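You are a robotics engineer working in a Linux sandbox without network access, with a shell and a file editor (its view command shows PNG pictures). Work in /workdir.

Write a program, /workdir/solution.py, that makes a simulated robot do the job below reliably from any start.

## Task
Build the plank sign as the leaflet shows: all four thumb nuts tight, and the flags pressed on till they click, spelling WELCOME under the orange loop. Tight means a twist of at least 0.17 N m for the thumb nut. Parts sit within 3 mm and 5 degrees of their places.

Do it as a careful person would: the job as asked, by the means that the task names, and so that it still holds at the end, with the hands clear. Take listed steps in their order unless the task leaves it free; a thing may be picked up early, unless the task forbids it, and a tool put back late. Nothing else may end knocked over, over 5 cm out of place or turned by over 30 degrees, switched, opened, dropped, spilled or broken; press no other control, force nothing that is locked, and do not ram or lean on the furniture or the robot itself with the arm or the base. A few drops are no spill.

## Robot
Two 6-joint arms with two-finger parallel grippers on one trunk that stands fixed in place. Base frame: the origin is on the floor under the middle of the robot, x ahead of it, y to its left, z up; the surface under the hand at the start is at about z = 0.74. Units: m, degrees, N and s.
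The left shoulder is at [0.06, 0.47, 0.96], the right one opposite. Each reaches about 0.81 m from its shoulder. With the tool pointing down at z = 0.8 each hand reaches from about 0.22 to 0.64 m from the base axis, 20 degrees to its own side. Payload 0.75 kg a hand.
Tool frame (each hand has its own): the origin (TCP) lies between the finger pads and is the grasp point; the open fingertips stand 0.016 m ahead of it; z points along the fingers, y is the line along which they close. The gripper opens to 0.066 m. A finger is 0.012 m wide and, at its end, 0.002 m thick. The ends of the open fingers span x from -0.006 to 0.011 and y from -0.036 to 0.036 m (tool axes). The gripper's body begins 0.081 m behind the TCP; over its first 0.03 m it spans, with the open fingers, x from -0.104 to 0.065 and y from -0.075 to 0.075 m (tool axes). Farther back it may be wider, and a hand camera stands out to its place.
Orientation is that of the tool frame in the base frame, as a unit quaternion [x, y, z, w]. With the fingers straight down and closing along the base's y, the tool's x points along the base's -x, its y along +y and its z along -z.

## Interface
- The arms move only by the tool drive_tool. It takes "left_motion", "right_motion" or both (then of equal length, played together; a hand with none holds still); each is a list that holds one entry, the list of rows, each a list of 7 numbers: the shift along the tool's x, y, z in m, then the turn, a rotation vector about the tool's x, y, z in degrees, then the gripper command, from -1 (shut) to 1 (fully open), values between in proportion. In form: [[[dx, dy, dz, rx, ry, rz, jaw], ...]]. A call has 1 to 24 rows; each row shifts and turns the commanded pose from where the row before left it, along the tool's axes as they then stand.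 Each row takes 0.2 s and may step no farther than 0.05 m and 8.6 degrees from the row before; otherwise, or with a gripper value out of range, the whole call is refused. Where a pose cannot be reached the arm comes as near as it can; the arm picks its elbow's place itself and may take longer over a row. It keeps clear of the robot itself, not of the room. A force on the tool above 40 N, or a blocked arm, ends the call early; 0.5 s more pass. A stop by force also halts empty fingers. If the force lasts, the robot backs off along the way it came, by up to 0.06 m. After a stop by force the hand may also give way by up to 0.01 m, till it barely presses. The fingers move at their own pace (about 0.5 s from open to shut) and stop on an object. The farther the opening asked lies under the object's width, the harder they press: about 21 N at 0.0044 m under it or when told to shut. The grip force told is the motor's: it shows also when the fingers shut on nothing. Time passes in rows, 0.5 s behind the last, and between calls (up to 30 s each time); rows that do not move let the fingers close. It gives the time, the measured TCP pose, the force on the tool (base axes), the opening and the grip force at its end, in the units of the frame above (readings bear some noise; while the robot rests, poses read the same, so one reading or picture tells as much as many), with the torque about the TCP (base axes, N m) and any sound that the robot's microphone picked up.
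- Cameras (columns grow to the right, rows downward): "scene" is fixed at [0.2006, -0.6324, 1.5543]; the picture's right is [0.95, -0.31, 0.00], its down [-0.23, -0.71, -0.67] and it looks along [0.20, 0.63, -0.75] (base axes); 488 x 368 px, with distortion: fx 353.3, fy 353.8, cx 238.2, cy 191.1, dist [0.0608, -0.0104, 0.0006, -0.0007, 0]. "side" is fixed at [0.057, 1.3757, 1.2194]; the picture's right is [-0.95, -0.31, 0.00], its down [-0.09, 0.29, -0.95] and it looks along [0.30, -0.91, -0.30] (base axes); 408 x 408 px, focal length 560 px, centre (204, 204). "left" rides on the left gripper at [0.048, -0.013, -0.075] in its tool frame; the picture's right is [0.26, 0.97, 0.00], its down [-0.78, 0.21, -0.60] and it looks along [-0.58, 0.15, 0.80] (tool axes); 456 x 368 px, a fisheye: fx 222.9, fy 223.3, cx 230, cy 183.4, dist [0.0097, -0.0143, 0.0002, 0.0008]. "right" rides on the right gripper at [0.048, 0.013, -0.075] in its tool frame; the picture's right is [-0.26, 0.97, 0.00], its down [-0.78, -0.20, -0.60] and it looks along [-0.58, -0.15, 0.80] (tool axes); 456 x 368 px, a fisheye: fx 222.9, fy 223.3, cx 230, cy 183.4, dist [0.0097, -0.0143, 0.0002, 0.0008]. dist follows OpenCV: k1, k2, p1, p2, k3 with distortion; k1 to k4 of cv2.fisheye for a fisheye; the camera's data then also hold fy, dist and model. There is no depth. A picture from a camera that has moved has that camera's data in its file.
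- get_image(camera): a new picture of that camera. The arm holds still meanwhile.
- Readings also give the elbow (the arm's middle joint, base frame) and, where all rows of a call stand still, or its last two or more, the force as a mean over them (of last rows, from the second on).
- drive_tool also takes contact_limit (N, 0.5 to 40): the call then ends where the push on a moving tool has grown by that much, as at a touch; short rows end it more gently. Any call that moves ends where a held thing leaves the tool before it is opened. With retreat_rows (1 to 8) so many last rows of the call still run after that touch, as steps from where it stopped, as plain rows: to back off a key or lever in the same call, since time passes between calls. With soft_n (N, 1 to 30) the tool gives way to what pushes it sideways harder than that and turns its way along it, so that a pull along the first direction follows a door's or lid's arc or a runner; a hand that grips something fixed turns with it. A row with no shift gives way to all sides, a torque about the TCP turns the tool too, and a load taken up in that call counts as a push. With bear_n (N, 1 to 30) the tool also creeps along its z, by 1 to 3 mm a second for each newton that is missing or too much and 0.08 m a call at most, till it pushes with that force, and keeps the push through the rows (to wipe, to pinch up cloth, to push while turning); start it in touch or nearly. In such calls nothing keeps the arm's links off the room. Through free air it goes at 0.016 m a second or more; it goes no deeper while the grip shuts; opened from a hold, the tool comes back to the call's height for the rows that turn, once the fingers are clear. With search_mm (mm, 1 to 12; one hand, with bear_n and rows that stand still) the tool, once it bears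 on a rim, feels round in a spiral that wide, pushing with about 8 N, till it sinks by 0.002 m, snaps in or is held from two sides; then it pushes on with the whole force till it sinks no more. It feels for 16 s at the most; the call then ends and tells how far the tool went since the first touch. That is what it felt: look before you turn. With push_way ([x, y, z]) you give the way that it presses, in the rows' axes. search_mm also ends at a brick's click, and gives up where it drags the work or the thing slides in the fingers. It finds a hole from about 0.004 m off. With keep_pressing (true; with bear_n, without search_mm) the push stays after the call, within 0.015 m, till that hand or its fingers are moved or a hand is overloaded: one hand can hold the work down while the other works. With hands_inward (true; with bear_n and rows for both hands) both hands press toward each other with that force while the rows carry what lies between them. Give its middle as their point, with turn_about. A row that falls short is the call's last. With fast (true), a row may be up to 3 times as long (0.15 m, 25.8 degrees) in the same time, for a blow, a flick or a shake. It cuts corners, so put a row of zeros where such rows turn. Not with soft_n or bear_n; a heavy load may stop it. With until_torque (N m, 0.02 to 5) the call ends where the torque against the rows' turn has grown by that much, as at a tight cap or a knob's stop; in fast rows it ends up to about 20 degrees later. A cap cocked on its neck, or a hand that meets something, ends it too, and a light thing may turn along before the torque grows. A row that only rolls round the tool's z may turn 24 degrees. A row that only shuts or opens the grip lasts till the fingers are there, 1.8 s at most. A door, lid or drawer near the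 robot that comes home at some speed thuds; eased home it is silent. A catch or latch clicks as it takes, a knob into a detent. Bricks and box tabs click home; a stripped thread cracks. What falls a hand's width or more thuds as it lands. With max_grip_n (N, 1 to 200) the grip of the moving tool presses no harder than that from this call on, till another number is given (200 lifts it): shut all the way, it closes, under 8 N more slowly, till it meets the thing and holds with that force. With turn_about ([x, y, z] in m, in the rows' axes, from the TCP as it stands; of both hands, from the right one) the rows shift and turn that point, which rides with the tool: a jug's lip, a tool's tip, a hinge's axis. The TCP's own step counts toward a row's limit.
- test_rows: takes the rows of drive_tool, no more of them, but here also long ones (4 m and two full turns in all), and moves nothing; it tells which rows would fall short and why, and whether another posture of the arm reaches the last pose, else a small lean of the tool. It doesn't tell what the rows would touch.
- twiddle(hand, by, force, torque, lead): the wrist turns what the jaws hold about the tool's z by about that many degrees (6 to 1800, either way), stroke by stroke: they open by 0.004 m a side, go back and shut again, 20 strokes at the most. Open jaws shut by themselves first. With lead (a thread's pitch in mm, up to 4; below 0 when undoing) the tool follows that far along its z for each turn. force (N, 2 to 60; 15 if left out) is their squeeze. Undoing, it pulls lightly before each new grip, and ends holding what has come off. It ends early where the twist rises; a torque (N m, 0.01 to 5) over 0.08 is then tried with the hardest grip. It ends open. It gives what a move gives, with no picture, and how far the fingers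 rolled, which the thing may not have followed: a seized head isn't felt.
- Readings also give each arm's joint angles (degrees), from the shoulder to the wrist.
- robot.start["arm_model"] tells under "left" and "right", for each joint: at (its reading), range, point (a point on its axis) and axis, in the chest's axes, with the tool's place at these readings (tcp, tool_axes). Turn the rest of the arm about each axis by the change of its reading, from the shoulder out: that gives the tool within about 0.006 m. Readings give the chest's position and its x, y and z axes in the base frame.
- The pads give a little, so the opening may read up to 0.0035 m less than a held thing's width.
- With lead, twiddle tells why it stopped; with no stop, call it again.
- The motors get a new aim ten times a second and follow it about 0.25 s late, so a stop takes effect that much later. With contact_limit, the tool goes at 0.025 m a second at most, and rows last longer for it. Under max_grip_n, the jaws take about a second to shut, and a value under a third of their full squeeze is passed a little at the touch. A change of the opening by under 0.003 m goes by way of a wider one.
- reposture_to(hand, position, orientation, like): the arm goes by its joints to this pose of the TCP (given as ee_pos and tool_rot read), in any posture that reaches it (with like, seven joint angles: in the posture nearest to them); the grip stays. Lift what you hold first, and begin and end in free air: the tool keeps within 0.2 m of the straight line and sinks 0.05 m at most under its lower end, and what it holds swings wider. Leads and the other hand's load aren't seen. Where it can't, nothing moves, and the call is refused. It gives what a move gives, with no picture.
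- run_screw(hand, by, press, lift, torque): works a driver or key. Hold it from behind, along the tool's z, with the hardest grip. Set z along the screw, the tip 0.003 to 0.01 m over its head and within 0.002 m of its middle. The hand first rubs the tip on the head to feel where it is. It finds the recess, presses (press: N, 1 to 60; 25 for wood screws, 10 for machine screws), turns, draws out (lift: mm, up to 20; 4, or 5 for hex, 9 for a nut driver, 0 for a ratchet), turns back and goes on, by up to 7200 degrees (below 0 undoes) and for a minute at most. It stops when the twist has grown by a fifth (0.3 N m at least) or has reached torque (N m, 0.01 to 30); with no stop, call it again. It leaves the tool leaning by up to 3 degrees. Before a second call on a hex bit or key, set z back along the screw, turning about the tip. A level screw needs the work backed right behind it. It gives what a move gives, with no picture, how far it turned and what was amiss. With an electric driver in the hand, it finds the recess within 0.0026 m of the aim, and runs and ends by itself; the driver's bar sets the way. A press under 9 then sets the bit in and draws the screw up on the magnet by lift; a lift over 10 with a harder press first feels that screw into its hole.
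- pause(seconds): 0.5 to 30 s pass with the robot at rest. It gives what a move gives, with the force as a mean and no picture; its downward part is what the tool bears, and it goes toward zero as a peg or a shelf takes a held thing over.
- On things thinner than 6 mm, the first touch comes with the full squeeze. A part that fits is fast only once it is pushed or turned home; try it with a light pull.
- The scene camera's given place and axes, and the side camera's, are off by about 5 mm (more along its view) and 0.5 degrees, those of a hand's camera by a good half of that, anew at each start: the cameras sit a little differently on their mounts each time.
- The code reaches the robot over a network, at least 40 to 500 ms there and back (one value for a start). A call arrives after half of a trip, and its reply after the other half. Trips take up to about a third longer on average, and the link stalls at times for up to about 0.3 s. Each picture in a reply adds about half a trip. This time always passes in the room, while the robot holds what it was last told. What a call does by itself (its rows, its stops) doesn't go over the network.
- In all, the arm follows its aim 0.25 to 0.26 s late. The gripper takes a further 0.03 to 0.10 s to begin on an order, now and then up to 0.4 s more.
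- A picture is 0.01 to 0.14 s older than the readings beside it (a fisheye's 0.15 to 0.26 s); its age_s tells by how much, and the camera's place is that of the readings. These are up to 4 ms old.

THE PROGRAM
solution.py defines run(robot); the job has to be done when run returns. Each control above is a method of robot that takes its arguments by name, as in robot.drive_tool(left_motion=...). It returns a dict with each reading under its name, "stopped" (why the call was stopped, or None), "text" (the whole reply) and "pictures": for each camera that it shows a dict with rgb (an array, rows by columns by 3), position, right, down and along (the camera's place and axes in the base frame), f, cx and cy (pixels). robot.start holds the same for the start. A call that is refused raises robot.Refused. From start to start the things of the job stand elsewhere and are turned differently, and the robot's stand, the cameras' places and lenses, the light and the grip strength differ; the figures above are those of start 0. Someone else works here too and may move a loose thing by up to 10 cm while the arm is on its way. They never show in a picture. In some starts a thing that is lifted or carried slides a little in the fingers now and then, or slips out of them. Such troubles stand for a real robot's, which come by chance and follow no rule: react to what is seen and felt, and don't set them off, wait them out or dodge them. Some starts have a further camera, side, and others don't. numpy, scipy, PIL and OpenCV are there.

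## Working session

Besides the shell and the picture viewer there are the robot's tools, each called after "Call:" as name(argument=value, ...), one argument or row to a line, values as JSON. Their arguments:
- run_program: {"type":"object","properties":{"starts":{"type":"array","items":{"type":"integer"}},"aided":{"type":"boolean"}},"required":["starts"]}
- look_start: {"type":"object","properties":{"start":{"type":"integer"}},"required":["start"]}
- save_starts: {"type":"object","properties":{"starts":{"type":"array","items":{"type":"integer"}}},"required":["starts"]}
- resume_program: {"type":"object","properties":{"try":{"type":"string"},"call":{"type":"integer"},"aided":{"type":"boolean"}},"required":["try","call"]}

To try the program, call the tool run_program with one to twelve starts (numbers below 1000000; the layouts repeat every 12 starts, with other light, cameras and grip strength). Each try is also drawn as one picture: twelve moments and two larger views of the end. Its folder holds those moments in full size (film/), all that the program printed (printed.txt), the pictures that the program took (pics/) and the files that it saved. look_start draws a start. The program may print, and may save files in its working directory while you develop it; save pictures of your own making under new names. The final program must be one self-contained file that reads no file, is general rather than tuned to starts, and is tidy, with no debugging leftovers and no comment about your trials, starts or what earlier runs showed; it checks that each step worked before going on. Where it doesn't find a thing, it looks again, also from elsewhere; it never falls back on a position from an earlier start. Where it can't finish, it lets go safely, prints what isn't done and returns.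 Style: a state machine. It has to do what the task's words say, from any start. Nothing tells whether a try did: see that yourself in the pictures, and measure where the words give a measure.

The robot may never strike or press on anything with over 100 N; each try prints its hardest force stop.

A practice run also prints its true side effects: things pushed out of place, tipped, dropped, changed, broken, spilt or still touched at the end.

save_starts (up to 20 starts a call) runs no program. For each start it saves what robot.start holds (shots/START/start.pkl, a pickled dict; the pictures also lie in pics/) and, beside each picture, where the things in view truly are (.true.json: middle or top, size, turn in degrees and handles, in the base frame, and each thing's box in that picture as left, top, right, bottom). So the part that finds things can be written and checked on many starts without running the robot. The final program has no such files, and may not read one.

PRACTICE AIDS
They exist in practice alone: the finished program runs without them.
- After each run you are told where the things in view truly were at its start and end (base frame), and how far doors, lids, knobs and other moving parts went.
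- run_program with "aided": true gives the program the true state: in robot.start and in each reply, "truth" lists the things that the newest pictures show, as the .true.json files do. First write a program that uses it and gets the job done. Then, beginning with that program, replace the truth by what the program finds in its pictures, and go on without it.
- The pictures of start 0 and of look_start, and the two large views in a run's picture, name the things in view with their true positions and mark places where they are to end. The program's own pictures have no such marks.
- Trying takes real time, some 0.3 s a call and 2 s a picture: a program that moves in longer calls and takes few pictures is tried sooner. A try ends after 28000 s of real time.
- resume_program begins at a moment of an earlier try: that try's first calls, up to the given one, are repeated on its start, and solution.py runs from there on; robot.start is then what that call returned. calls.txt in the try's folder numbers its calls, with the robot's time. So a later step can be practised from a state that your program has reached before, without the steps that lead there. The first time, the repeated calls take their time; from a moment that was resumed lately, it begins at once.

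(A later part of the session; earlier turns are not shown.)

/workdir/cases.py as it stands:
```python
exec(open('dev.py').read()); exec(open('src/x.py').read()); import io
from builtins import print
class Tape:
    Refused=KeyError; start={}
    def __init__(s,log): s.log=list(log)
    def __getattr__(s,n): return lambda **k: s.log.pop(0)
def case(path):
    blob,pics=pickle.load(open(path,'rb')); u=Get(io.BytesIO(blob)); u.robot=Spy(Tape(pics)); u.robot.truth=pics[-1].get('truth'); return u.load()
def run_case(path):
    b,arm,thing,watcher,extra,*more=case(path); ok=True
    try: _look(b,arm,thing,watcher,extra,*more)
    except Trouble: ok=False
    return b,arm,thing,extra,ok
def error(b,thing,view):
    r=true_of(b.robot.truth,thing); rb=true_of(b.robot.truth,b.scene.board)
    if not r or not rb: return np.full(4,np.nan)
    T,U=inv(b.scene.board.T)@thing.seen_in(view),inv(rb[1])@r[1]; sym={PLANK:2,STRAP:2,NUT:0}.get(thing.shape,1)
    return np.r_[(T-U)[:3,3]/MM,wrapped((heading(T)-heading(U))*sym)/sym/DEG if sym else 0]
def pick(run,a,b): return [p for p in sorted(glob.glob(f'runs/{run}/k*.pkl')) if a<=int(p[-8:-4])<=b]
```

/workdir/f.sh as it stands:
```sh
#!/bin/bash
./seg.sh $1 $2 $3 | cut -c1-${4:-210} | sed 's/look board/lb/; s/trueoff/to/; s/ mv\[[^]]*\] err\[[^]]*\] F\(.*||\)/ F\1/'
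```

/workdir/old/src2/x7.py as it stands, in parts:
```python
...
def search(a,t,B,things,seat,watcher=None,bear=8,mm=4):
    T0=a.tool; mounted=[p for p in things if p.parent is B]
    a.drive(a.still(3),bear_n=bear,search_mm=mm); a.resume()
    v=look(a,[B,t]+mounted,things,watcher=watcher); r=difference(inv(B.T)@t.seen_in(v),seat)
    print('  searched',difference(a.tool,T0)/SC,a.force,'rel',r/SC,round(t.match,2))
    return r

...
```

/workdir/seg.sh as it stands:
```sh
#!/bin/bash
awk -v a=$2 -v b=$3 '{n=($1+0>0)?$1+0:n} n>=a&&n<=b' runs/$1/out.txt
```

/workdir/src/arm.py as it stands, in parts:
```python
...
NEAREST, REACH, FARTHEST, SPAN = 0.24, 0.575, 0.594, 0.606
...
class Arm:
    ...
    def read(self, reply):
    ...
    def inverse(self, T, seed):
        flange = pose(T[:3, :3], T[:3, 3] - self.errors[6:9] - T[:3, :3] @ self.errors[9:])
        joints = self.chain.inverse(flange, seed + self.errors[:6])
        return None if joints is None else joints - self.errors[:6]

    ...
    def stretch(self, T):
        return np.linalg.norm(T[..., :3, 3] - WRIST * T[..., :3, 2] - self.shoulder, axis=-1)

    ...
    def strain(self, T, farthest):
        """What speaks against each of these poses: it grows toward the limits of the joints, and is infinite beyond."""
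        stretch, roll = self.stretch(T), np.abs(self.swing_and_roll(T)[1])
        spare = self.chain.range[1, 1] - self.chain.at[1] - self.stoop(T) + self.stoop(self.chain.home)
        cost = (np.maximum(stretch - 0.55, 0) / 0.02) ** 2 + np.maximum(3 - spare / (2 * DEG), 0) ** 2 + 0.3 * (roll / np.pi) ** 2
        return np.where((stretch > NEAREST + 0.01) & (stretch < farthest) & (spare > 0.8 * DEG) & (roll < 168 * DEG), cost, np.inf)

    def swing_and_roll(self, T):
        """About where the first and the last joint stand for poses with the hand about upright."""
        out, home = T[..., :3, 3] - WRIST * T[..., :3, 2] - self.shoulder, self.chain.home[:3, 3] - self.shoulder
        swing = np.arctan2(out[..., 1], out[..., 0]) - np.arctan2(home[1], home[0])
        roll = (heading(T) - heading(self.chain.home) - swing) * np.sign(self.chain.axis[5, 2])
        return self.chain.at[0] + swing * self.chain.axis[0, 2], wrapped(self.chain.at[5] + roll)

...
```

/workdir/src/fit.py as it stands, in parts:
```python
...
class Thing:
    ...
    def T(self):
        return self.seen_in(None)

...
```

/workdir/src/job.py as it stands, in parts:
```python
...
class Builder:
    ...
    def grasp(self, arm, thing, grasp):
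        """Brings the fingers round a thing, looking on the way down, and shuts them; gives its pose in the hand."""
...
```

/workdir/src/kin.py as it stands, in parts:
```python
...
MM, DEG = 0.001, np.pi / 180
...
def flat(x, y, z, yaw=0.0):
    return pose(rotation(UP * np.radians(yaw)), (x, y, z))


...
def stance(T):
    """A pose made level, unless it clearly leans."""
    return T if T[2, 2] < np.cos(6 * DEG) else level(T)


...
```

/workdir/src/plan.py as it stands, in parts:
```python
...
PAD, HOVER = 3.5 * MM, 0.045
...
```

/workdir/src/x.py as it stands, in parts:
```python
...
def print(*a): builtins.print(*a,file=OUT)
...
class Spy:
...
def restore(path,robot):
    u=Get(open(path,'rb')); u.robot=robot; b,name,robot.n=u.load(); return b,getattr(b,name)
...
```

View /tmp/crop.png

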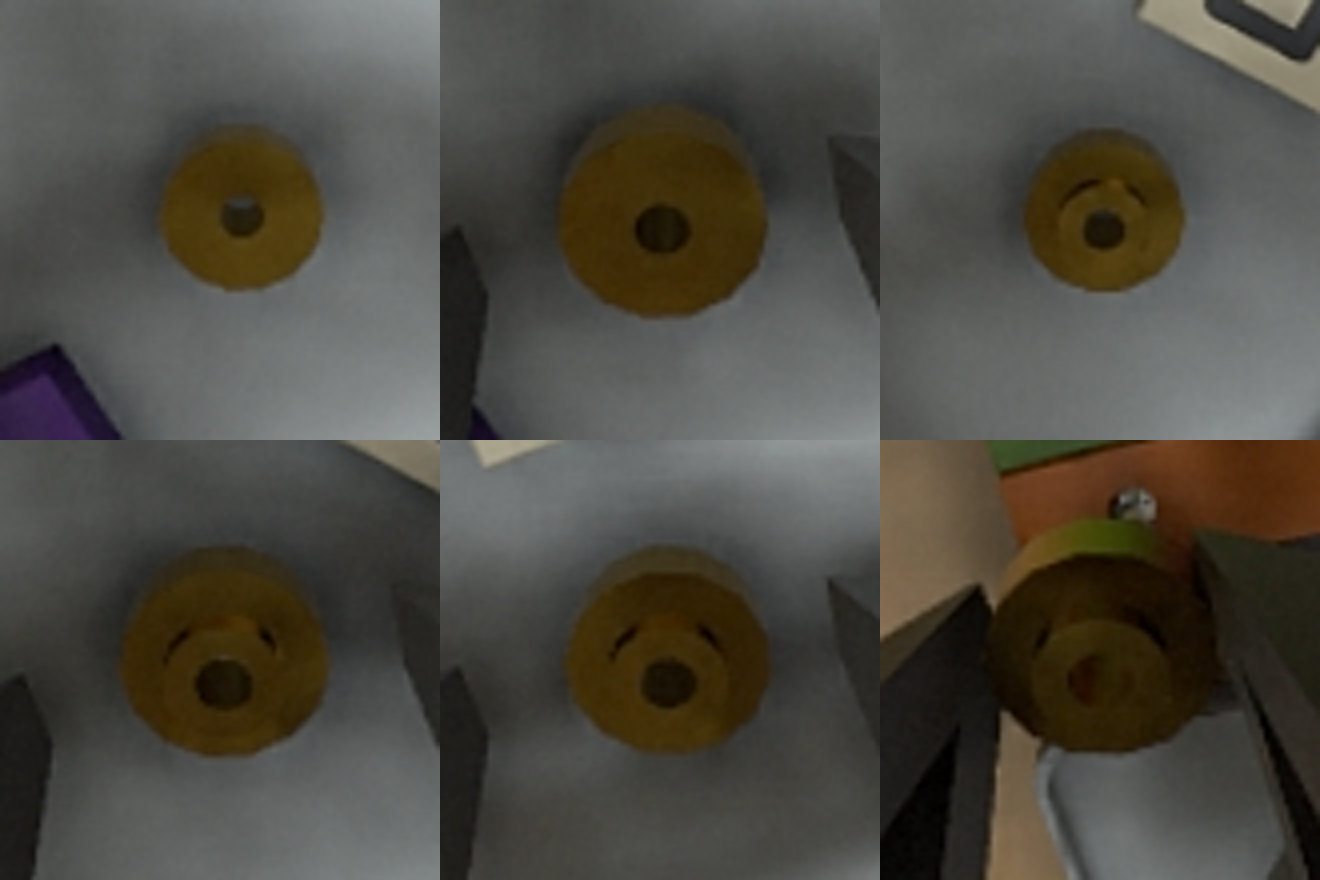

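```bash
cd /workdir; ./f.sh 035_start53 895 1050 170 | grep -v '^ *gaps.*xx' | cut -c1-170; echo; ./f.sh 035_start50 734 830 170
```

```text
895 t=1589 CHOOSE
895 t=1589 FETCH nut left tilt 0 open 16 cost 0.2 from [263.6 -31.5 753.0] to [318.8 190.4 780.3] mount
  898 look nut m0.97/24 mv[0.0 0.7 -1.6 0.0] err[-3.4 2.2 -1.1 0.0] F[0.8 -2.2 3.5]
  900 look nut m0.95/20 mv[0.0 0.4 0.8 -0.0] err[-3.4 2.6 -0.3 0.0] F[0.7 -2.0 4.2]
      shut 22.1 of 25.5 F[-5.5 12.8 2.6]
903 t=1604 PRESENT
  907 lb m0.33/2 mv[-0.1 -1.4 0.0 0.1] err[-4.3 4.0 -0.9 0.6] F[-8.2 -9.7 1.3]
  914 lb m0.00/0 F[1.5 -1.5 4.9] || nut m0.60/12 err[-0.8 0.1 2.4 0.0] to[1.4 -0.0 32.5 0.0] tilt 1
      gaps [0.6 0.1 34.9] [0.6 0.1 34.9] hand [0.8 0.3 -0.9 0.0 0.1 0.0] w22.1
914 t=1629 THREAD
  916 lb m0.00/0 F[0.0 -0.6 4.2] || nut m1.00/12 err[-1.0 0.7 2.2 0.0] to[1.4 -1.0 15.5 0.0] tilt 0
      gaps [0.4 -0.3 17.7] [0.4 -0.3 17.7] hand [0.8 0.1 -1.1 0.1 0.1 -0.0] w22.1
  919 lb m0.00/0 F[1.4 0.5 4.5] || nut m0.94/12 err[-0.2 0.8 2.2 0.0] to[0.4 -0.0 11.5 0.0] tilt 0
      gaps [0.2 0.8 13.7] [0.2 0.8 13.7] hand [0.8 0.2 -1.1 0.0 0.1 -0.0] w22.1
      wiggle 9 left 4.1 F[-0.9 0.6 10.6]
  929 lb m1.00/1 F[-0.9 0.6 10.6] || nut m1.00/12 err[-0.6 -0.4 2.2 0.0] to[-0.6 1.0 5.5 0.0] tilt 0
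      gaps [-1.2 0.6 7.7] [-1.2 0.6 7.7] hand [0.8 0.2 -2.1 0.1 0.2 -0.0] w22.1
  931 lb m1.00/1 F[6.9 -9.8 -18.4] || nut m1.00/12 err[0.3 -0.9 -1.8 0.0] to[-1.1 1.5 7.5 0.0] tilt 0
      gaps [-0.8 0.6 5.7] [-0.8 0.6 5.7] hand [0.9 0.2 -1.9 0.1 0.3 -0.0] w22.1
  939 lb m1.00/1 F[4.0 -5.8 -14.4] || nut m1.00/12 err[0.7 4.3 -9.7 0.0] to[-2.8 -2.9 18.5 0.0] tilt 2
      gaps [-2.1 1.4 8.8] [-2.1 1.4 8.8] hand [1.2 0.1 -2.2 0.1 0.2 0.0] w22.1
  948 lb m0.00/0 F[2.0 -1.4 -0.6] || nut m0.64/12 err[0.9 1.1 -1.6 0.0] to[1.2 -3.1 23.5 0.0] tilt 3
      gaps [2.1 -2.0 21.9] [2.1 -2.0 21.9] hand [1.2 0.1 -2.1 0.1 0.2 0.0] w22.1
  957 lb m0.00/0 F[-1.0 0.9 2.0] || nut m1.00/12 err[-0.1 0.9 0.2 0.0] to[0.4 1.0 13.5 0.0] tilt 2
      gaps [0.3 1.9 13.7] [0.3 1.9 13.7] hand [1.3 0.2 -2.4 0.1 0.2 0.0] w22.1
  964 lb m0.00/0 F[2.1 -2.4 0.5] || nut m1.00/12 err[-1.1 1.7 2.3 0.0] to[0.3 -0.0 13.5 0.0] tilt 2
      gaps [-0.8 1.7 15.8] [-0.8 1.7 15.8] hand [1.4 0.1 -2.4 0.1 0.2 0.0] w22.1
      wiggle 11 left 5.4 F[-1.8 0.7 5.5]
  976 lb m1.00/1 F[-1.8 0.7 5.5] || nut m1.00/12 err[0.3 0.4 2.2 0.0] to[-1.7 0.1 5.5 0.0] tilt 0
      gaps [-1.3 0.4 7.7] [-1.3 0.4 7.7] hand [1.1 0.1 -2.1 0.1 0.3 -0.0] w22.1
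  978 lb m0.00/0 F[0.7 0.9 -8.2] || nut m1.00/12 err[-0.1 0.9 2.4 0.0] to[-1.7 -0.9 15.5 0.0] tilt 0
      gaps [-1.9 -0.0 17.9] [-1.9 -0.0 17.9] hand [1.2 0.1 -2.3 0.2 0.4 0.0] w22.1
  986 lb m0.00/0 F[-1.8 2.6 -5.9] || nut m0.94/12 err[0.2 1.4 1.6 0.0] to[-0.7 0.0 11.5 0.0] tilt 0
      gaps [-0.5 1.4 13.1] [-0.5 1.4 13.1] hand [1.0 0.1 -2.1 0.2 0.4 -0.0] w22.1
  990 lb m0.00/0 F[-5.7 7.3 2.0] || nut m1.00/12 err[-0.4 0.2 2.1 0.0] to[0.3 -0.0 11.5 0.0] tilt 0
      gaps [-0.0 0.2 13.6] [-0.0 0.2 13.6] hand [1.0 -0.0 -2.1 0.1 0.4 -0.0] w22.1
      wiggle 10 left 4.2 F[-1.6 1.0 12.7]
  1001 lb m1.00/1 F[-1.6 1.0 12.7] || nut m1.00/12 err[-0.8 1.1 2.1 0.0] to[-0.2 -0.5 5.5 0.0] tilt 0
      gaps [-1.0 0.6 7.6] [-1.0 0.6 7.6] hand [0.9 0.1 -3.4 0.2 0.5 -0.0] w22.1
  1003 lb m1.00/1 F[6.9 -10.9 -16.2] || nut m1.00/12 err[-0.1 0.0 -0.7 0.0] to[-1.1 0.6 8.5 0.0] tilt 1
      gaps [-1.2 0.6 7.8] [-1.2 0.6 7.8] hand [1.0 0.1 -3.4 0.2 0.6 -0.0] w22.1
  1010 lb m1.00/1 F[-1.2 -2.9 -13.0] || nut m1.00/12 err[0.5 -0.9 -6.0 0.0] to[-2.0 1.7 14.5 0.0] tilt 2
      gaps [-1.5 0.8 8.5] [-1.5 0.8 8.5] hand [1.2 0.1 -3.4 0.2 0.5 -0.0] w22.1
  1019 lb m1.00/1 F[-4.4 1.9 -4.3] || nut m1.00/12 err[-0.1 1.6 -11.5 0.0] to[-1.7 -0.8 20.5 0.0] tilt 3
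      gaps [-1.8 0.8 9.0] [-1.8 0.8 9.0] hand [1.4 0.1 -3.5 0.2 0.5 -0.0] w22.1
  1025 lb m1.00/1 F[-0.3 -3.8 -13.5] || nut m1.00/12 err[0.7 0.6 -15.4 0.0] to[-2.6 0.3 24.5 0.0] tilt 4
      gaps [-1.8 0.9 9.1] [-1.8 0.9 9.1] hand [1.4 0.1 -3.4 0.2 0.5 -0.0] w22.1
  1033 lb m1.00/1 F[5.1 -9.5 -15.4] || nut m1.00/12 err[0.7 1.6 -19.4 0.0] to[-2.7 -0.7 28.5 0.0] tilt 4
      gaps [-2.0 0.9 9.1] [-2.0 0.9 9.1] hand [1.5 0.0 -3.3 0.2 0.5 -0.0] w22.1
      wiggle 11 left -0.6 F[-3.9 3.5 1.8]
  1045 lb m0.00/1 F[-3.9 3.5 1.8] || nut m0.66/12 err[8.0 -9.0 -19.5 0.0] to[-0.1 0.5 20.5 0.0] tilt 4
thread: the board is not where it was
1045 t=1930 RECOVER
1050 t=1944 SURVEY
    bo m0.92 pu m0.98 bl m0.92 gr m0.99 st m1.00 st m0.99 nu m0.98 nu m0.96 nu m0.98 O m0.99 L m0.96 E m0.99 E m0.99 C m0.97 W m0.97 M m0.96 nu m0.89 cpu 33

  734 lb m1.00/8 F[-1.8 -3.1 1.8] || nut m1.00/23 err[-1.0 -1.3 0.5 0.0] to[1.1 1.0 -0.5 0.0] tilt 0
done: nut
734 t=1601 CHOOSE
734 t=1601 FETCH nut right tilt 0 open 16 cost 0.2 from [408.0 -359.9 757.4] to [276.7 -145.4 781.1] mount
  736 look nut m1.00/23 mv[2.4 -1.2 -2.9 -0.0] err[4.4 0.9 -2.0 0.0] F[-3.0 -0.6 2.3]
  738 look nut m1.00/20 mv[0.1 0.4 1.2 0.0] err[4.5 1.4 -0.8 0.0] F[0.8 0.5 4.3]
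      shut 22.2 of 25.5 F[-1.2 -0.1 3.1]
740 t=1612 PRESENT
  743 lb m0.93/10 mv[-0.2 1.7 -0.5 0.0] err[0.3 2.8 -0.2 -0.1] F[-4.7 7.2 2.8]
  750 lb m0.00/0 F[0.8 1.1 4.5] || nut m0.66/12 err[-0.9 -1.0 0.9 0.0] to[2.6 3.0 32.5 0.0] tilt 2
      gaps [1.6 2.0 33.4] [1.6 2.0 33.4] hand [-0.9 -0.5 -0.4 -0.0 0.1 -0.0] w22.0
750 t=1634 THREAD
  752 lb m0.00/0 F[1.0 -0.7 3.3] || nut m0.94/12 err[-1.7 0.1 0.2 0.0] to[2.6 0.0 16.5 0.0] tilt 2
      gaps [0.9 0.1 16.7] [0.9 0.1 16.7] hand [-1.6 -0.6 0.1 -0.0 0.2 0.0] w22.0
  758 lb m0.00/0 F[0.5 0.9 -7.1] || nut m0.94/12 err[-2.7 -0.3 -0.6 0.0] to[3.6 0.1 14.5 0.0] tilt 2
      gaps [0.9 -0.2 13.9] [0.9 -0.2 13.9] hand [-1.9 -0.6 0.2 -0.0 0.2 0.0] w22.0
      wiggle 14 left 2.1 F[0.7 2.1 8.4]
  773 lb m0.00/0 F[0.7 2.1 8.4] || nut m0.89/12 err[-1.2 -0.3 1.1 0.0] to[10.6 -0.8 4.5 0.0] tilt 2
      gaps [9.4 -1.2 5.6] [9.4 -1.2 5.6] hand [-1.1 -0.3 -1.2 -0.0 0.2 0.0] w22.0
  775 lb m0.00/0 F[5.4 7.6 -7.3] || nut m0.49/12 err[-0.8 -0.1 1.0 0.0] to[3.6 1.1 16.5 0.0] tilt 3
      gaps [2.7 0.9 17.5] [2.7 0.9 17.5] hand [-0.9 -0.5 -1.5 0.0 0.1 0.0] w22.0
  783 lb m1.00/1 F[-5.6 -6.9 1.6] || nut m0.89/12 err[-1.0 0.4 0.8 0.0] to[3.6 -0.9 13.5 0.0] tilt 3
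      gaps [2.6 -0.6 14.3] [2.6 -0.6 14.3] hand [-0.8 -0.3 -1.5 0.0 0.1 0.0] w22.0
  787 lb m1.00/1 F[-2.3 -4.6 3.2] || nut m0.77/12 err[0.1 0.2 1.0 0.0] to[1.6 -1.0 13.5 0.0] tilt 3
      gaps [1.8 -0.8 14.5] [1.8 -0.8 14.5] hand [-0.6 -0.2 -1.7 0.0 0.1 0.0] w22.0
  789 lb m1.00/1 F[4.4 5.8 -3.4] || nut m0.66/12 err[0.1 0.6 1.3 0.0] to[1.6 0.0 12.5 0.0] tilt 3
      gaps [1.7 0.6 13.8] [1.7 0.6 13.8] hand [-0.7 -0.6 -1.6 -0.0 0.1 -0.0] w22.0
  796 lb m1.00/1 F[-5.2 -7.3 2.2] || nut m0.83/12 err[-1.1 -0.2 1.7 0.0] to[2.6 0.0 11.5 0.0] tilt 3
      gaps [1.5 -0.2 13.2] [1.5 -0.2 13.2] hand [-0.5 -0.3 -1.8 0.0 0.1 0.0] w22.0
      wiggle 12 left 3.3 F[-2.4 -4.1 9.8]
  809 lb m0.00/0 F[-2.4 -4.1 9.8] || nut m0.44/12 err[-1.7 -0.5 0.7 0.0] to[3.6 1.1 6.5 0.0] tilt 17
      gaps [1.9 0.6 7.2] [1.9 0.6 7.2] hand [-2.0 -0.6 -3.2 0.0 0.1 0.0] w22.0
thread: the nut does not go on
811 t=1819 RECOVER
818 t=1838 SURVEY
    bo m0.93 pu m0.93 bl m0.85 gr m0.99 st m0.94 st m0.98 nu m0.95 E m0.99 C m0.99 L m0.96 E m0.99 M m0.98 O m0.91 W m0.94 nu m0.93 nu m0.89 nu m0.95 cpu 35
```

```bash
cd /workdir; cat > w36.py <<'E'
import re,glob,sys,numpy as np
rows=[]
kind=sys.argv[1]
for f in sorted(glob.glob('runs/03[1-9]_*/out.txt')):
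    L=open(f).read().split('\n')
    for i,l in enumerate(L):
        m=re.match(r'\s+wiggle (\d+) left (\S+) F\[(.*)\]',l)
        if m:
            j=i+1
            while L[j].startswith('   >'): j+=1
            g=re.search(r'\|\| (\S+).* m(\S+)/(\d+) err\[(.*?)\] trueoff\[(.*?)\] tilt (\d+)',L[j]); h=re.match(r'\s+gaps \[(.*?)\] \[(.*?)\]',L[j+1])
            if g and h and (g[1]==kind or kind=='flag' and len(g[1])==1):
                t=np.array(g[5].split(),float); e=np.array(h[1].split(),float)
                rows.append((t[2],np.hypot(*t[:2]),e[2],np.hypot(*e[:2]),float(m[2]),float(m[3].split()[2]),int(m[1]),int(g[6]),f[5:16],L[j].split()[0]))
r=np.array([x[:8] for x in rows]); 
good=(r[:,0]<7)&(r[:,1]<2.6)&(r[:,7]<8) if kind=='nut' else (r[:,0]<6)&(r[:,1]<2.6)
print(len(r),good.sum()); print('on: est z',np.percentile(r[good,2],[0,5,25,50,75,95,100]),'xy',np.percentile(r[good,3],[50,95,100]),'true z',np.percentile(r[good,0],[0,5,50,95,100]),'left',np.percentile(r[good,4],[0,5,50,95,100]))
for x,g in zip(rows,good):
    if not g or x[2]>(7 if kind=='nut' else 5.5) or x[3]>2: print('ON ' if g else 'off','true z %.1f xy %.1f est z %.1f xy %.1f left %.1f F %.1f n %d tilt %d %s %s'%x)
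E
python3 w36.py nut; python3 w36.py flag
```

```text
174 139
on: est z [3.   4.39 5.35 6.1  6.7  7.61 8.2 ] xy [0.98488578 1.70204651 2.05912603] true z [5.5 5.5 5.5 5.5 5.5] left [0.   0.97 3.3  5.   6.5 ]
off true z 9.5 xy 1.8 est z 10.2 xy 1.5 left 7.3 F 7.2 n 7 tilt 1 031_start13 721
off true z 9.5 xy 6.4 est z 9.4 xy 4.3 left 7.0 F 2.1 n 5 tilt 0 031_start15 699
off true z 9.5 xy 4.5 est z 9.6 xy 2.8 left 6.7 F 4.7 n 6 tilt 0 031_start15 736
ON  true z 5.5 xy 0.6 est z 7.6 xy 1.8 left 6.0 F 8.0 n 8 tilt 0 031_start15 875
off true z 9.5 xy 3.9 est z 9.3 xy 2.8 left 6.8 F 8.7 n 8 tilt 0 031_start18 672
ON  true z 5.5 xy 1.2 est z 7.2 xy 1.0 left 5.0 F 9.1 n 9 tilt 0 031_start21 550
off true z 8.5 xy 10.7 est z 8.8 xy 8.3 left 6.0 F 1.9 n 9 tilt 0 031_start21 682
off true z 9.5 xy 5.2 est z 9.7 xy 3.8 left 5.8 F 9.1 n 9 tilt 2 031_start22 738
off true z 7.5 xy 4.9 est z 4.5 xy 6.0 left 0.8 F 6.4 n 16 tilt 27 031_start23 564
ON  true z 5.5 xy 1.6 est z 7.5 xy 1.3 left 4.0 F 6.9 n 9 tilt 0 032_start12 940
off true z 9.5 xy 3.8 est z 9.8 xy 3.1 left 6.6 F 8.5 n 7 tilt 2 033_start32 812
off true z 9.5 xy 2.5 est z 9.1 xy 3.3 left 6.9 F 8.6 n 8 tilt 1 033_start33 805
off true z 9.5 xy 2.8 est z 9.9 xy 3.0 left 7.1 F 8.3 n 7 tilt 1 033_start33 1029
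off true z 9.5 xy 2.8 est z 9.9 xy 2.8 left 7.4 F 7.1 n 6 tilt 1 033_start33 1046
off true z 9.5 xy 3.1 est z 9.9 xy 2.7 left 6.9 F 8.7 n 7 tilt 1 033_start34 1068
off true z 9.5 xy 3.2 est z 5.4 xy 2.3 left 2.4 F 5.7 n 12 tilt 179 033_start38 1712
off true z 9.5 xy 4.6 est z 4.9 xy 2.7 left 2.3 F 6.8 n 12 tilt 179 033_start38 1803
off true z 9.5 xy 5.4 est z 4.7 xy 2.4 left 2.3 F 5.8 n 11 tilt 179 033_start38 1831
off true z 9.5 xy 3.6 est z 11.1 xy 2.1 left 7.5 F 9.5 n 7 tilt 1 033_start40 415
off true z 9.5 xy 6.8 est z 11.2 xy 5.6 left 8.2 F 7.0 n 7 tilt 1 033_start40 437
ON  true z 5.5 xy 1.1 est z 7.7 xy 1.7 left 4.8 F 9.6 n 9 tilt 0 033_start40 453
ON  true z 5.5 xy 2.1 est z 7.6 xy 1.7 left 5.2 F 6.4 n 8 tilt 0 033_start40 473
ON  true z 5.5 xy 2.1 est z 7.2 xy 1.7 left 3.9 F 8.6 n 11 tilt 0 033_start40 491
off true z 9.5 xy 4.7 est z 9.8 xy 3.2 left 6.8 F 10.0 n 10 tilt 1 033_start40 679
off true z 9.5 xy 3.3 est z 9.8 xy 2.0 left 7.1 F 7.2 n 8 tilt 1 033_start40 695
off true z 9.5 xy 2.3 est z 11.6 xy 1.5 left 8.5 F 8.6 n 6 tilt 1 033_start40 1122
ON  true z 5.5 xy 0.6 est z 7.9 xy 1.7 left 5.1 F 7.9 n 8 tilt 0 033_start40 1142
off true z 11.5 xy 2.2 est z 5.1 xy 0.5 left 0.1 F -4.0 n 6 tilt 1 033_start40 1187
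off true z 9.5 xy 3.9 est z 11.5 xy 1.1 left 7.7 F 9.1 n 6 tilt 0 033_start42 633
ON  true z 5.5 xy 1.1 est z 7.6 xy 1.7 left 4.8 F 7.2 n 8 tilt 0 033_start42 1102
ON  true z 5.5 xy 0.4 est z 7.5 xy 1.7 left 5.0 F 6.4 n 10 tilt 0 033_start42 1123
off true z 9.5 xy 3.4 est z 10.4 xy 1.3 left 7.3 F 12.1 n 8 tilt 0 035_start44 629
ON  true z 5.5 xy 2.1 est z 7.2 xy 1.0 left 4.9 F 9.3 n 9 tilt 0 035_start44 644
ON  true z 5.5 xy 1.4 est z 7.5 xy 1.3 left 4.9 F 9.7 n 10 tilt 0 035_start44 1022
ON  true z 5.5 xy 1.2 est z 7.2 xy 1.4 left 4.3 F 7.8 n 11 tilt 0 035_start45 1080
off true z 9.5 xy 3.2 est z 8.2 xy 2.1 left 5.4 F 5.0 n 8 tilt 1 035_start46 709
off true z 9.5 xy 1.2 est z 9.6 xy 2.6 left 7.4 F 13.2 n 7 tilt 0 035_start46 913
ON  true z 5.5 xy 1.7 est z 8.0 xy 2.1 left 5.0 F 9.4 n 10 tilt 0 035_start46 1127
off true z 9.5 xy 3.6 est z 8.0 xy 2.1 left 4.9 F 8.2 n 9 tilt 1 035_start49 588
off true z 4.5 xy 10.6 est z 5.6 xy 9.5 left 2.1 F 8.4 n 14 tilt 2 035_start50 773
off true z 6.5 xy 3.8 est z 7.2 xy 2.0 left 3.3 F 9.8 n 12 tilt 17 035_start50 809
off true z 8.5 xy 6.3 est z 10.5 xy 5.0 left 5.7 F 7.0 n 9 tilt 6 035_start50 892
off true z 9.5 xy 3.1 est z 9.7 xy 3.1 left 5.0 F 6.1 n 7 tilt 4 035_start50 1140
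ON  true z 5.5 xy 1.0 est z 8.2 xy 0.9 left 5.7 F 10.3 n 9 tilt 0 035_start50 1328
ON  true z 5.5 xy 0.4 est z 7.7 xy 0.8 left 3.1 F 11.4 n 13 tilt 0 035_start50 1348
ON  true z 5.5 xy 0.5 est z 7.3 xy 0.6 left 4.3 F 4.3 n 10 tilt 0 035_start53 315
ON  true z 5.5 xy 1.2 est z 7.7 xy 1.3 left 4.1 F 10.6 n 9 tilt 0 035_start53 929
ON  true z 5.5 xy 1.7 est z 7.7 xy 1.4 left 5.4 F 5.5 n 11 tilt 0 035_start53 976
ON  true z 5.5 xy 0.5 est z 7.6 xy 1.2 left 4.2 F 12.7 n 10 tilt 0 035_start53 1001
off true z 9.5 xy 3.7 est z 5.7 xy 3.2 left 2.5 F 4.9 n 12 tilt 179 035_start53 1195
off true z 4.5 xy 1.1 est z 1.3 xy 0.2 left -0.7 F 1.8 n 13 tilt 179 035_start53 1215
off true z 9.5 xy 8.2 est z 4.9 xy 3.5 left 2.6 F 6.2 n 14 tilt 179 035_start54 901
off true z 9.5 xy 6.8 est z 5.6 xy 4.4 left 3.0 F 7.3 n 12 tilt 178 035_start54 987
off true z 6.5 xy 1.0 est z 4.6 xy 1.9 left 0.7 F 0.1 n 9 tilt 180 035_start54 1075
178 148
on: est z [-0.3    0.535  1.275  1.9    2.3    2.9    4.8  ] xy [0.60413813 1.37906033 2.3194827 ] true z [0. 0. 2. 3. 5.] left [-2.1   -1.165  0.     0.665  2.5  ]
off true z 1.0 xy 3.0 est z 1.4 xy 1.3 left -0.2 F 5.1 n 10 tilt 0 031_start13 902
off true z 2.0 xy 3.0 est z 1.9 xy 0.5 left 0.3 F 3.2 n 9 tilt 0 031_start15 1039
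off true z 2.0 xy 2.6 est z 2.1 xy 1.1 left -0.1 F 2.7 n 10 tilt 1 031_start20 1135
off true z 7.0 xy 4.3 est z 7.4 xy 4.4 left 5.4 F 2.7 n 6 tilt 2 033_start32 1584
off true z 7.0 xy 4.8 est z 7.2 xy 5.1 left 5.0 F 7.4 n 7 tilt 2 033_start32 1615
off true z 7.0 xy 4.6 est z 7.5 xy 3.8 left 5.5 F 7.2 n 9 tilt 0 033_start34 1498
ON  true z 2.0 xy 1.4 est z 2.8 xy 2.1 left 0.3 F 0.4 n 5 tilt 1 033_start35 1510
off true z 2.0 xy 2.8 est z 1.0 xy 0.6 left -1.0 F 2.0 n 10 tilt 1 033_start35 1546
ON  true z 1.0 xy 2.1 est z 2.4 xy 2.3 left 0.4 F 4.0 n 12 tilt 1 033_start39 1210
off true z 7.0 xy 0.5 est z 8.4 xy 0.2 left 6.5 F 8.2 n 6 tilt 1 033_start39 1232
off true z 7.0 xy 4.8 est z 8.1 xy 4.3 left 6.5 F 3.9 n 8 tilt 1 033_start40 1432
off true z 7.0 xy 4.0 est z 7.5 xy 4.8 left 5.8 F 7.6 n 7 tilt 0 033_start40 1635
off true z 7.0 xy 7.2 est z 7.0 xy 5.6 left 4.4 F 6.3 n 11 tilt 1 033_start42 1440
off true z 7.0 xy 6.0 est z 8.1 xy 5.5 left 6.3 F 3.9 n 9 tilt 1 033_start43 1414
off true z 5.0 xy 3.0 est z 5.8 xy 1.6 left 3.9 F -3.4 n 5 tilt 0 033_start43 1467
off true z 7.0 xy 4.3 est z 7.0 xy 4.4 left 5.3 F 2.4 n 7 tilt 0 035_start44 1360
off true z 9.0 xy 8.0 est z 8.1 xy 7.6 left 6.4 F 12.6 n 9 tilt 13 035_start44 1435
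off true z 8.0 xy 4.7 est z 6.9 xy 3.1 left 4.2 F 1.7 n 8 tilt 2 035_start44 1471
off true z 7.0 xy 3.0 est z 6.7 xy 3.3 left 5.4 F 6.7 n 7 tilt 1 035_start46 1649
off true z 7.0 xy 4.8 est z 7.2 xy 4.5 left 6.2 F 5.7 n 7 tilt 2 035_start48 1340
off true z 7.0 xy 6.2 est z 8.4 xy 6.1 left 5.1 F 6.7 n 9 tilt 1 035_start48 1355
off true z 7.0 xy 6.3 est z 7.6 xy 5.5 left 5.7 F 6.5 n 8 tilt 2 035_start48 1377
off true z 7.0 xy 5.6 est z 7.7 xy 5.0 left 5.5 F 3.8 n 9 tilt 1 035_start48 1441
off true z 7.0 xy 2.9 est z 6.7 xy 2.4 left 4.4 F 3.9 n 8 tilt 0 035_start48 1555
off true z 3.0 xy 2.7 est z 2.8 xy 0.9 left 0.6 F 1.9 n 11 tilt 0 035_start48 1630
off true z 7.0 xy 3.8 est z 8.2 xy 3.7 left 5.1 F 8.5 n 7 tilt 1 035_start49 1404
off true z 7.0 xy 5.3 est z 7.8 xy 3.9 left 6.1 F 5.6 n 7 tilt 1 035_start49 1478
off true z 7.0 xy 5.8 est z 8.1 xy 4.6 left 5.3 F 5.0 n 9 tilt 1 035_start49 1596
off true z 7.0 xy 1.6 est z 7.4 xy 3.2 left 5.5 F 7.0 n 9 tilt 1 035_start49 1626
off true z 7.0 xy 6.0 est z 7.2 xy 4.8 left 4.9 F 6.1 n 11 tilt 1 035_start50 1889
off true z 2.0 xy 2.7 est z 1.6 xy 1.1 left 0.6 F 2.1 n 9 tilt 0 035_start51 1264
off true z 1.0 xy 2.7 est z 2.1 xy 1.8 left -0.3 F 3.9 n 12 tilt 0 035_start52 1165
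```

```bash
cd /workdir; ./f.sh 035_start47 40 270 170 | grep -v 'roll' | cut -c1-170;  ./f.sh 035_start50 60 160 170 | grep -E 'DRAG|lb' | cut -c1-170; ./f.sh 035_start49 1290 1360 170 | cut -c1-170
```

```text
44 t=74 CHOOSE
44 t=74 MAKE_WAY
44 t=74 FETCH C right tilt 0 open 16 cost 4.4 from [331.8 -86.1 751.6] to [336.7 -265.7 756.0] relay
  46 look C m1.00/50 mv[-0.4 -0.9 -1.5 1.0] err[-8.1 -2.6 -1.9 0.5] F[-2.3 -1.6 1.9]
  49 look C m0.96/50 mv[0.8 1.3 0.9 -0.9] err[-7.3 -1.3 -0.9 -0.4] F[0.4 1.1 -4.4]
      shut 31.4 of 32.0 F[0.7 2.0 -1.1]
53 t=118 RELAY
56 t=126 CHOOSE
56 t=126 MAKE_WAY
56 t=126 DRAG left [482.4 23.3 1.1] -> [457.1 36.6 -1.4]
  59 lb m0.96/212 mv[2.7 1.1 -1.6 0.1] err[-4.3 -0.2 -1.8 0.2] F[-5.2 8.7 3.4]
  61 lb m0.89/160 mv[1.6 -0.5 -0.8 0.2] err[-2.7 -0.7 -2.7 0.3] F[1.4 -0.8 4.9]
  63 lb m0.87/169 mv[-0.6 -0.2 0.1 -0.0] err[-3.3 -1.0 -2.6 0.3] F[-7.0 8.5 2.2]
      shut 4.8 of 6.0 F[-0.8 2.0 4.4]
drag: the left hand does not reach [0.3 0.1 0.8]
65 t=143 RECOVER
68 t=149 SURVEY
    bo m0.96 E m0.99 C m0.97 E m0.99 L m0.96 O m0.96 M m0.94 pu m0.97 W m0.94 gr m0.97 st m0.98 st m0.95 bl m0.92 nu m1.00 nu m0.94 nu m1.00 nu m0.94 cpu 58
109 t=220 CHOOSE
109 t=220 MAKE_WAY
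109 t=220 DRAG left [482.6 23.2 1.1] -> [385.4 3.6 15.5]
drag: the left hand does not reach [0.3 0.1 0.8]
110 t=253 RECOVER
112 t=255 SURVEY
    bo m0.96 E m1.00 L m0.98 E m1.00 C m0.97 M m0.95 O m0.98 W m0.95 pu m0.98 gr m0.97 st m0.99 bl m0.93 st m0.96 nu m0.96 nu m0.96 nu m0.98 nu m0.95 cpu 55
153 t=326 CHOOSE
153 t=326 MAKE_WAY
153 t=326 DRAG left [482.7 23.1 1.1] -> [468.1 46.7 -6.7]
  156 lb m0.89/196 mv[1.5 1.7 -0.9 0.1] err[-5.2 0.3 -1.2 0.2] F[-6.9 10.5 1.6]
  159 lb m0.82/138 mv[0.3 -0.5 0.4 -0.1] err[-4.8 -0.1 -0.8 0.1] F[-0.5 1.3 -8.2]
      shut 4.8 of 6.0 F[2.0 -2.7 6.1]
  166 lb m0.77/142 mv[-0.5 0.3 1.7 -0.3] err[-5.6 0.8 0.7 0.6] F[0.7 -0.6 -6.5]
166 t=379 CHOOSE
166 t=379 MAKE_WAY
166 t=379 DRAG left [468.9 48.4 -6.4] -> [426.9 54.5 -2.4]
  168 lb m0.94/218 mv[1.8 -0.8 -2.1 0.1] err[-3.8 -0.1 -1.4 0.7] F[5.6 -9.5 -4.7]
  170 lb m0.87/157 mv[1.2 -0.2 -0.9 -0.0] err[-2.7 -0.3 -2.3 0.7] F[-1.6 0.5 4.5]
  172 lb m0.91/168 mv[0.1 -0.2 -0.0 -0.1] err[-2.5 -0.5 -2.3 0.6] F[-5.3 5.7 3.3]
drag: the left hand does not reach [0.3 0.1 0.8]
172 t=389 RECOVER
175 t=396 SURVEY
    bo m0.93 E m0.99 E m1.00 C m0.98 O m0.98 M m0.96 L m0.97 W m0.98 pu m0.99 gr m0.98 st m0.97 bl m0.93 st m0.97 nu m0.94 nu m0.94 nu m0.93 nu m0.88 cpu 82
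216 t=467 CHOOSE
216 t=467 MAKE_WAY
216 t=467 DRAG right [467.2 46.4 -6.6] -> [404.0 44.2 3.0]
  218 lb m0.89/202 mv[-0.4 -1.4 0.2 0.2] err[-7.6 -2.7 0.2 0.6] F[-6.7 -15.5 2.4]
  220 lb m0.82/155 mv[0.1 -0.0 -0.4 -0.4] err[-7.5 -2.7 -0.3 0.2] F[1.4 2.0 3.0]
  222 lb m0.83/156 mv[0.1 0.2 0.0 0.1] err[-7.4 -2.5 -0.2 0.3] F[-7.8 -15.4 3.0]
      shut 5.0 of 6.0 F[0.4 0.0 5.8]
  232 lb m0.90/249 mv[-1.1 1.8 0.5 0.2] err[-7.3 -1.2 -0.4 -0.6] F[1.3 1.2 -7.4]
232 t=525 CHOOSE
232 t=525 MAKE_WAY
232 t=525 DRAG left [409.8 40.4 2.4] -> [398.6 18.4 9.5]
  235 lb m0.83/188 mv[1.4 2.7 0.7 0.4] err[-6.0 1.5 0.2 -0.2] F[-6.2 13.8 0.4]
  237 lb m0.76/164 mv[0.2 0.3 -0.3 -0.0] err[-5.8 1.8 -0.1 -0.2] F[0.8 -2.4 3.7]
      shut 4.8 of 6.0 F[-0.1 -1.0 -0.4]
  247 lb m0.88/183 mv[0.7 -1.0 -0.3 -0.6] err[-6.1 1.8 -0.1 0.1] F[0.8 -1.3 -7.1]
247 t=556 CHOOSE
247 t=556 MAKE_WAY
247 t=556 DRAG right [406.5 24.7 10.1] -> [480.1 -3.8 39.1]
  250 lb m0.83/165 mv[-0.8 -3.7 0.6 -0.3] err[-6.8 -1.9 0.5 -0.2] F[-6.0 -11.5 1.5]
  252 lb m0.86/85 mv[-0.2 0.3 -0.5 -0.1] err[-7.1 -1.6 -0.1 -0.3] F[1.0 1.9 4.0]
      shut 4.8 of 6.0 F[0.2 -1.3 0.3]
  261 lb m0.80/83 mv[0.8 0.5 -2.0 -0.6] err[-7.0 0.4 -2.0 0.0] F[3.7 3.7 -5.7]
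261 t=590 CHOOSE
choose: no hand has a way to go on with the purple plank
261 t=590 RECOVER
264 t=598 SURVEY
    bo m0.94 E m1.00 C m0.97 O m0.99 E m0.98 M m0.97 L m0.96 pu m0.99 W m0.96 gr m0.97 st m0.96 st m0.97 bl m0.93 nu m0.93 nu m0.94 nu m0.96 nu m0.92 cpu 82
66 t=155 DRAG left [451.6 29.1 -7.9] -> [401.7 64.0 -12.0]
  69 lb m0.88/175 mv[0.7 0.2 0.2 0.3] err[1.1 2.6 -0.8 0.4] F[-6.7 8.9 1.9]
  71 lb m0.90/89 mv[0.4 1.3 0.4 0.2] err[1.5 3.9 -0.4 0.6] F[1.1 0.1 5.0]
  79 lb m0.83/89 mv[0.4 -0.9 2.7 0.3] err[2.6 3.7 2.4 0.3] F[-0.2 0.1 -6.0]
79 t=180 DRAG right [405.6 65.6 -10.7] -> [393.3 -33.9 25.3]
  82 lb m0.78/181 mv[-2.6 -1.0 -4.0 -0.3] err[-0.1 2.8 -1.6 -0.0] F[-6.4 -16.8 1.5]
  87 lb m0.88/177 mv[1.8 -1.3 1.1 0.0] err[1.8 1.5 -0.6 0.0] F[1.5 7.0 2.0]
  96 lb m0.89/144 mv[1.1 1.4 -0.5 0.6] err[0.7 3.6 -1.3 0.1] F[1.0 0.1 -6.9]
96 t=218 DRAG right [395.4 -32.9 25.1] -> [439.5 -27.4 37.6]
  98 lb m0.89/245 mv[0.1 -1.3 0.1 -0.0] err[0.8 2.3 -1.1 0.1] F[0.1 -1.0 3.6]
  100 lb m0.90/142 mv[0.3 -0.5 0.1 -0.3] err[1.2 1.9 -1.0 -0.1] F[1.2 1.5 5.1]
  109 lb m0.82/151 mv[-2.1 -4.2 3.0 0.2] err[-1.8 -1.4 0.3 0.4] F[0.4 -1.0 -6.7]
109 t=245 DRAG right [436.5 -31.8 37.4] -> [461.7 -18.2 43.3]
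  111 lb m0.92/264 mv[3.3 3.2 -1.3 -0.2] err[1.5 1.8 -1.0 0.2] F[2.1 1.4 4.1]
  113 lb m0.90/269 mv[0.3 0.6 -0.2 -0.0] err[1.7 2.4 -1.2 0.2] F[-5.6 -6.0 3.0]
  121 lb m0.88/256 mv[1.8 -2.1 0.5 -0.7] err[1.4 1.8 -1.0 -0.4] F[1.3 1.2 -7.8]
121 t=268 DRAG left [460.4 -18.2 42.6] -> [322.1 0.4 87.6]
  124 lb m0.87/104 mv[0.1 0.6 -1.4 0.4] err[1.6 2.4 -2.4 -0.1] F[-15.4 11.7 2.7]
  128 lb m0.89/106 mv[-3.0 1.8 2.7 -0.1] err[-1.5 4.2 0.3 -0.2] F[1.2 -2.3 3.0]
  131 lb m0.89/107 mv[0.6 -0.5 -0.1 -0.0] err[-0.9 3.7 0.2 -0.2] F[17.8 -13.0 -6.0]
  143 lb m0.96/91 mv[-2.6 2.0 -0.3 -1.3] err[-0.1 1.6 0.6 0.2] F[0.5 -0.3 -6.8]
143 t=313 DRAG right [320.3 3.2 86.2] -> [323.3 -7.8 89.0]
  146 lb m0.87/179 mv[1.5 0.7 -2.3 0.2] err[1.4 2.3 -1.7 0.4] F[-4.6 -8.4 2.1]
  148 lb m0.82/109 mv[-1.8 -1.2 1.4 -0.2] err[-0.4 1.1 -0.4 0.2] F[0.5 2.0 4.6]
  150 lb m0.78/99 mv[0.7 -0.2 -0.2 -0.1] err[0.3 0.9 -0.5 0.0] F[6.5 7.7 -7.4]
  157 lb m0.94/93 mv[4.5 0.4 -2.1 -0.6] err[1.9 2.5 -1.9 0.7] F[1.2 -0.2 -7.0]
1293 t=2372 VERIFY
  1296 lb m1.00/2 F[10.9 17.2 -3.8] || L m0.89/61 err[-0.9 0.3 0.0 0.6] to[0.6 -0.3 0.0 0.0] tilt 0
done: L
1296 t=2376 CHOOSE
1296 t=2376 FETCH C right tilt 16 open 16 cost 7.3 from [325.9 -240.1 756.2] to [364.2 -99.2 773.1] relay
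  1299 look C m1.00/44 mv[-0.3 -1.4 -1.9 -1.1] err[0.4 -1.1 -1.8 -0.1] F[-0.2 -0.2 3.3]
  1301 look C m1.00/44 mv[0.3 -0.0 0.0 -0.1] err[0.7 -1.1 -1.8 -0.2] F[1.3 0.7 4.3]
  1303 look C m0.95/44 mv[-0.0 -0.0 0.5 -0.1] err[0.7 -1.1 -1.3 -0.2] F[1.6 0.0 3.0]
fetch: the right hand does not reach [ 0.3 -0.2  0.8]
1303 t=2393 RECOVER
1307 t=2402 SURVEY
    bo m0.87 pu m0.94 bl m0.87 gr m0.99 st m0.98 st m0.91 nu m0.98 nu m0.98 nu m1.00 nu m0.97 W m0.93 E m0.97 L m0.94 C m0.93 E m1.00 M m0.92 O m0.90 cpu 26
1348 t=2464 CHOOSE
1348 t=2464 FETCH C right tilt 16 open 16 cost 8.0 from [325.9 -240.9 756.0] to [342.1 -325.6 756.0] relay
  1350 look C m0.98/54 mv[0.4 1.3 -2.1 -1.3] err[1.1 0.8 -2.1 -0.4] F[0.7 0.7 5.4]
  1352 look C m1.00/54 mv[0.3 0.2 0.4 0.6] err[1.4 1.0 -1.7 0.2] F[1.6 0.3 4.9]
      shut 31.7 of 32.0 F[1.0 2.9 -0.1]
```

```bash
cd /workdir; cat > w37.py <<'E'
exec(open('cases.py').read())
def why(arm,T):
    seed=arm.chain.at.copy(); seed[[0,5]]=arm.swing_and_roll(T); j=arm.inverse(T,seed)
    return f'stretch {arm.stretch(T):.3f} strain {arm.strain(T,FARTHEST):.1f}',None if j is None else (j/DEG).round()
for f in ('runs/035_start47/c0056_drag.pkl','runs/035_start47/c0109_drag.pkl','runs/035_start47/c0166_drag.pkl'):
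    b,_=restore(f,Spy(Tape([])))
    arm,stud,g,path,sw=b.pull
    print(f,arm.side,stud,'tilt',np.degrees(np.arccos(-g.T[2,2])))
    for x,y,t in path[::4]:
        for h in (0,HOVER): print('  ',(flat(x,y,.754,t/DEG)@g.T)[:3,3],why(arm,flat(x,y,.754+h,t/DEG)@g.T))
print(arm.chain.range/DEG, arm.chain.at/DEG)
b,_=restore('runs/035_start49/c1296_fetch.pkl',Spy(Tape([])))
print(why(b.arm,stance(b.part.T)@b.transfer.grasp.T))
b,*_=case('runs/035_start49/k1303.pkl'); print(why(b.arm,stance(b.part.T)@b.transfer.grasp.T))
E
python3 w37.py
```

```text
runs/035_start47/c0056_drag.pkl left [-0.1  0. ] tilt 23.99999999999999
   [0.3 0.1 0.8] ('stretch 0.409 strain 0.0', array([ 55.,  31., 107.,   2.,  15.,  -3.]))
   [0.3 0.1 0.8] ('stretch 0.411 strain 0.0', array([ 55.,  25., 107.,   2.,  22.,  -3.]))
   [0.3 0.1 0.8] ('stretch 0.399 strain 0.0', array([ 55.,  30., 110.,   3.,  14.,  -4.]))
   [0.3 0.1 0.8] ('stretch 0.401 strain 0.0', array([ 55.,  24., 109.,   3.,  21.,  -4.]))
   [0.3 0.1 0.8] ('stretch 0.389 strain 0.0', array([ 56.,  29., 112.,   4.,  12.,  -6.]))
   [0.3 0.1 0.8] ('stretch 0.392 strain 0.0', array([ 56.,  23., 112.,   3.,  19.,  -5.]))
   [0.3 0.1 0.8] ('stretch 0.379 strain 0.0', array([ 56.,  28., 115.,   5.,  11.,  -7.]))
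   [0.3 0.1 0.8] ('stretch 0.382 strain 0.0', array([ 56.,  21., 114.,   4.,  18.,  -6.]))
runs/035_start47/c0109_drag.pkl left [-0.1  0. ] tilt 34.000000000000014
   [0.3 0.1 0.8] ('stretch 0.376 strain 0.0', array([ 55.,  30., 115.,   7.,  -2.,  -8.]))
   [0.3 0.1 0.8] ('stretch 0.377 strain 0.0', array([ 55.,  23., 115.,   2.,   5.,  -3.]))
   [0.3 0.  0.8] ('stretch 0.376 strain 0.0', array([ 63.,  30., 115., -77.,   5.,  87.]))
   [0.3 0.  0.8] ('stretch 0.377 strain 0.0', array([ 63.,  23., 115., -39.,   8.,  49.]))
   [0.3 0.  0.8] ('stretch 0.383 strain 0.0', array([ 70.,  31., 113., -71.,  12.,  91.]))
   [0.3 0.  0.8] ('stretch 0.384 strain 0.0', array([ 70.,  24., 113., -50.,  15.,  69.]))
   [0.2 0.  0.8] ('stretch 0.397 strain 0.0', array([ 77.,  33., 110., -64.,  19.,  93.]))
   [0.2 0.  0.8] ('stretch 0.397 strain 0.0', array([ 77.,  26., 110., -51.,  22.,  79.]))
runs/035_start47/c0166_drag.pkl left [-0.1  0. ] tilt 24.000000000000004
   [0.3 0.1 0.8] ('stretch 0.369 strain 0.0', array([ 53.,  27., 117.,   2.,  10.,  -3.]))
   [0.3 0.1 0.8] ('stretch 0.372 strain 0.0', array([ 53.,  20., 116.,   2.,  17.,  -3.]))
   [0.3 0.1 0.8] ('stretch 0.361 strain 0.0', array([ 55.,  26., 119.,  -6.,   9.,   8.]))
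   [0.3 0.1 0.8] ('stretch 0.364 strain 0.0', array([ 55.,  19., 118.,  -3.,  17.,   5.]))
   [0.3 0.1 0.8] ('stretch 0.354 strain 0.0', array([ 58.,  25., 121., -14.,   9.,  20.]))
   [0.3 0.1 0.8] ('stretch 0.357 strain 0.0', array([ 58.,  18., 120.,  -8.,  16.,  14.]))
   [0.3 0.1 0.8] ('stretch 0.348 strain 0.0', array([ 60.,  24., 122., -22.,   9.,  32.]))
   [0.3 0.1 0.8] ('stretch 0.351 strain 0.0', array([ 60.,  17., 121., -13.,  16.,  22.]))
[[-175.  175.]
 [-104.   70.]
 [   2.  178.]
 [-175.  175.]
 [-105.  126.]
 [-175.  175.]] [61.2 20.5 63.   0.  97.4 60.9]
('stretch 0.291 strain 0.2', array([ 37.,  19., 134.,  23.,  13., 141.]))
('stretch 0.290 strain 0.2', array([ 37.,  19., 134.,  23.,  12., 143.]))
```

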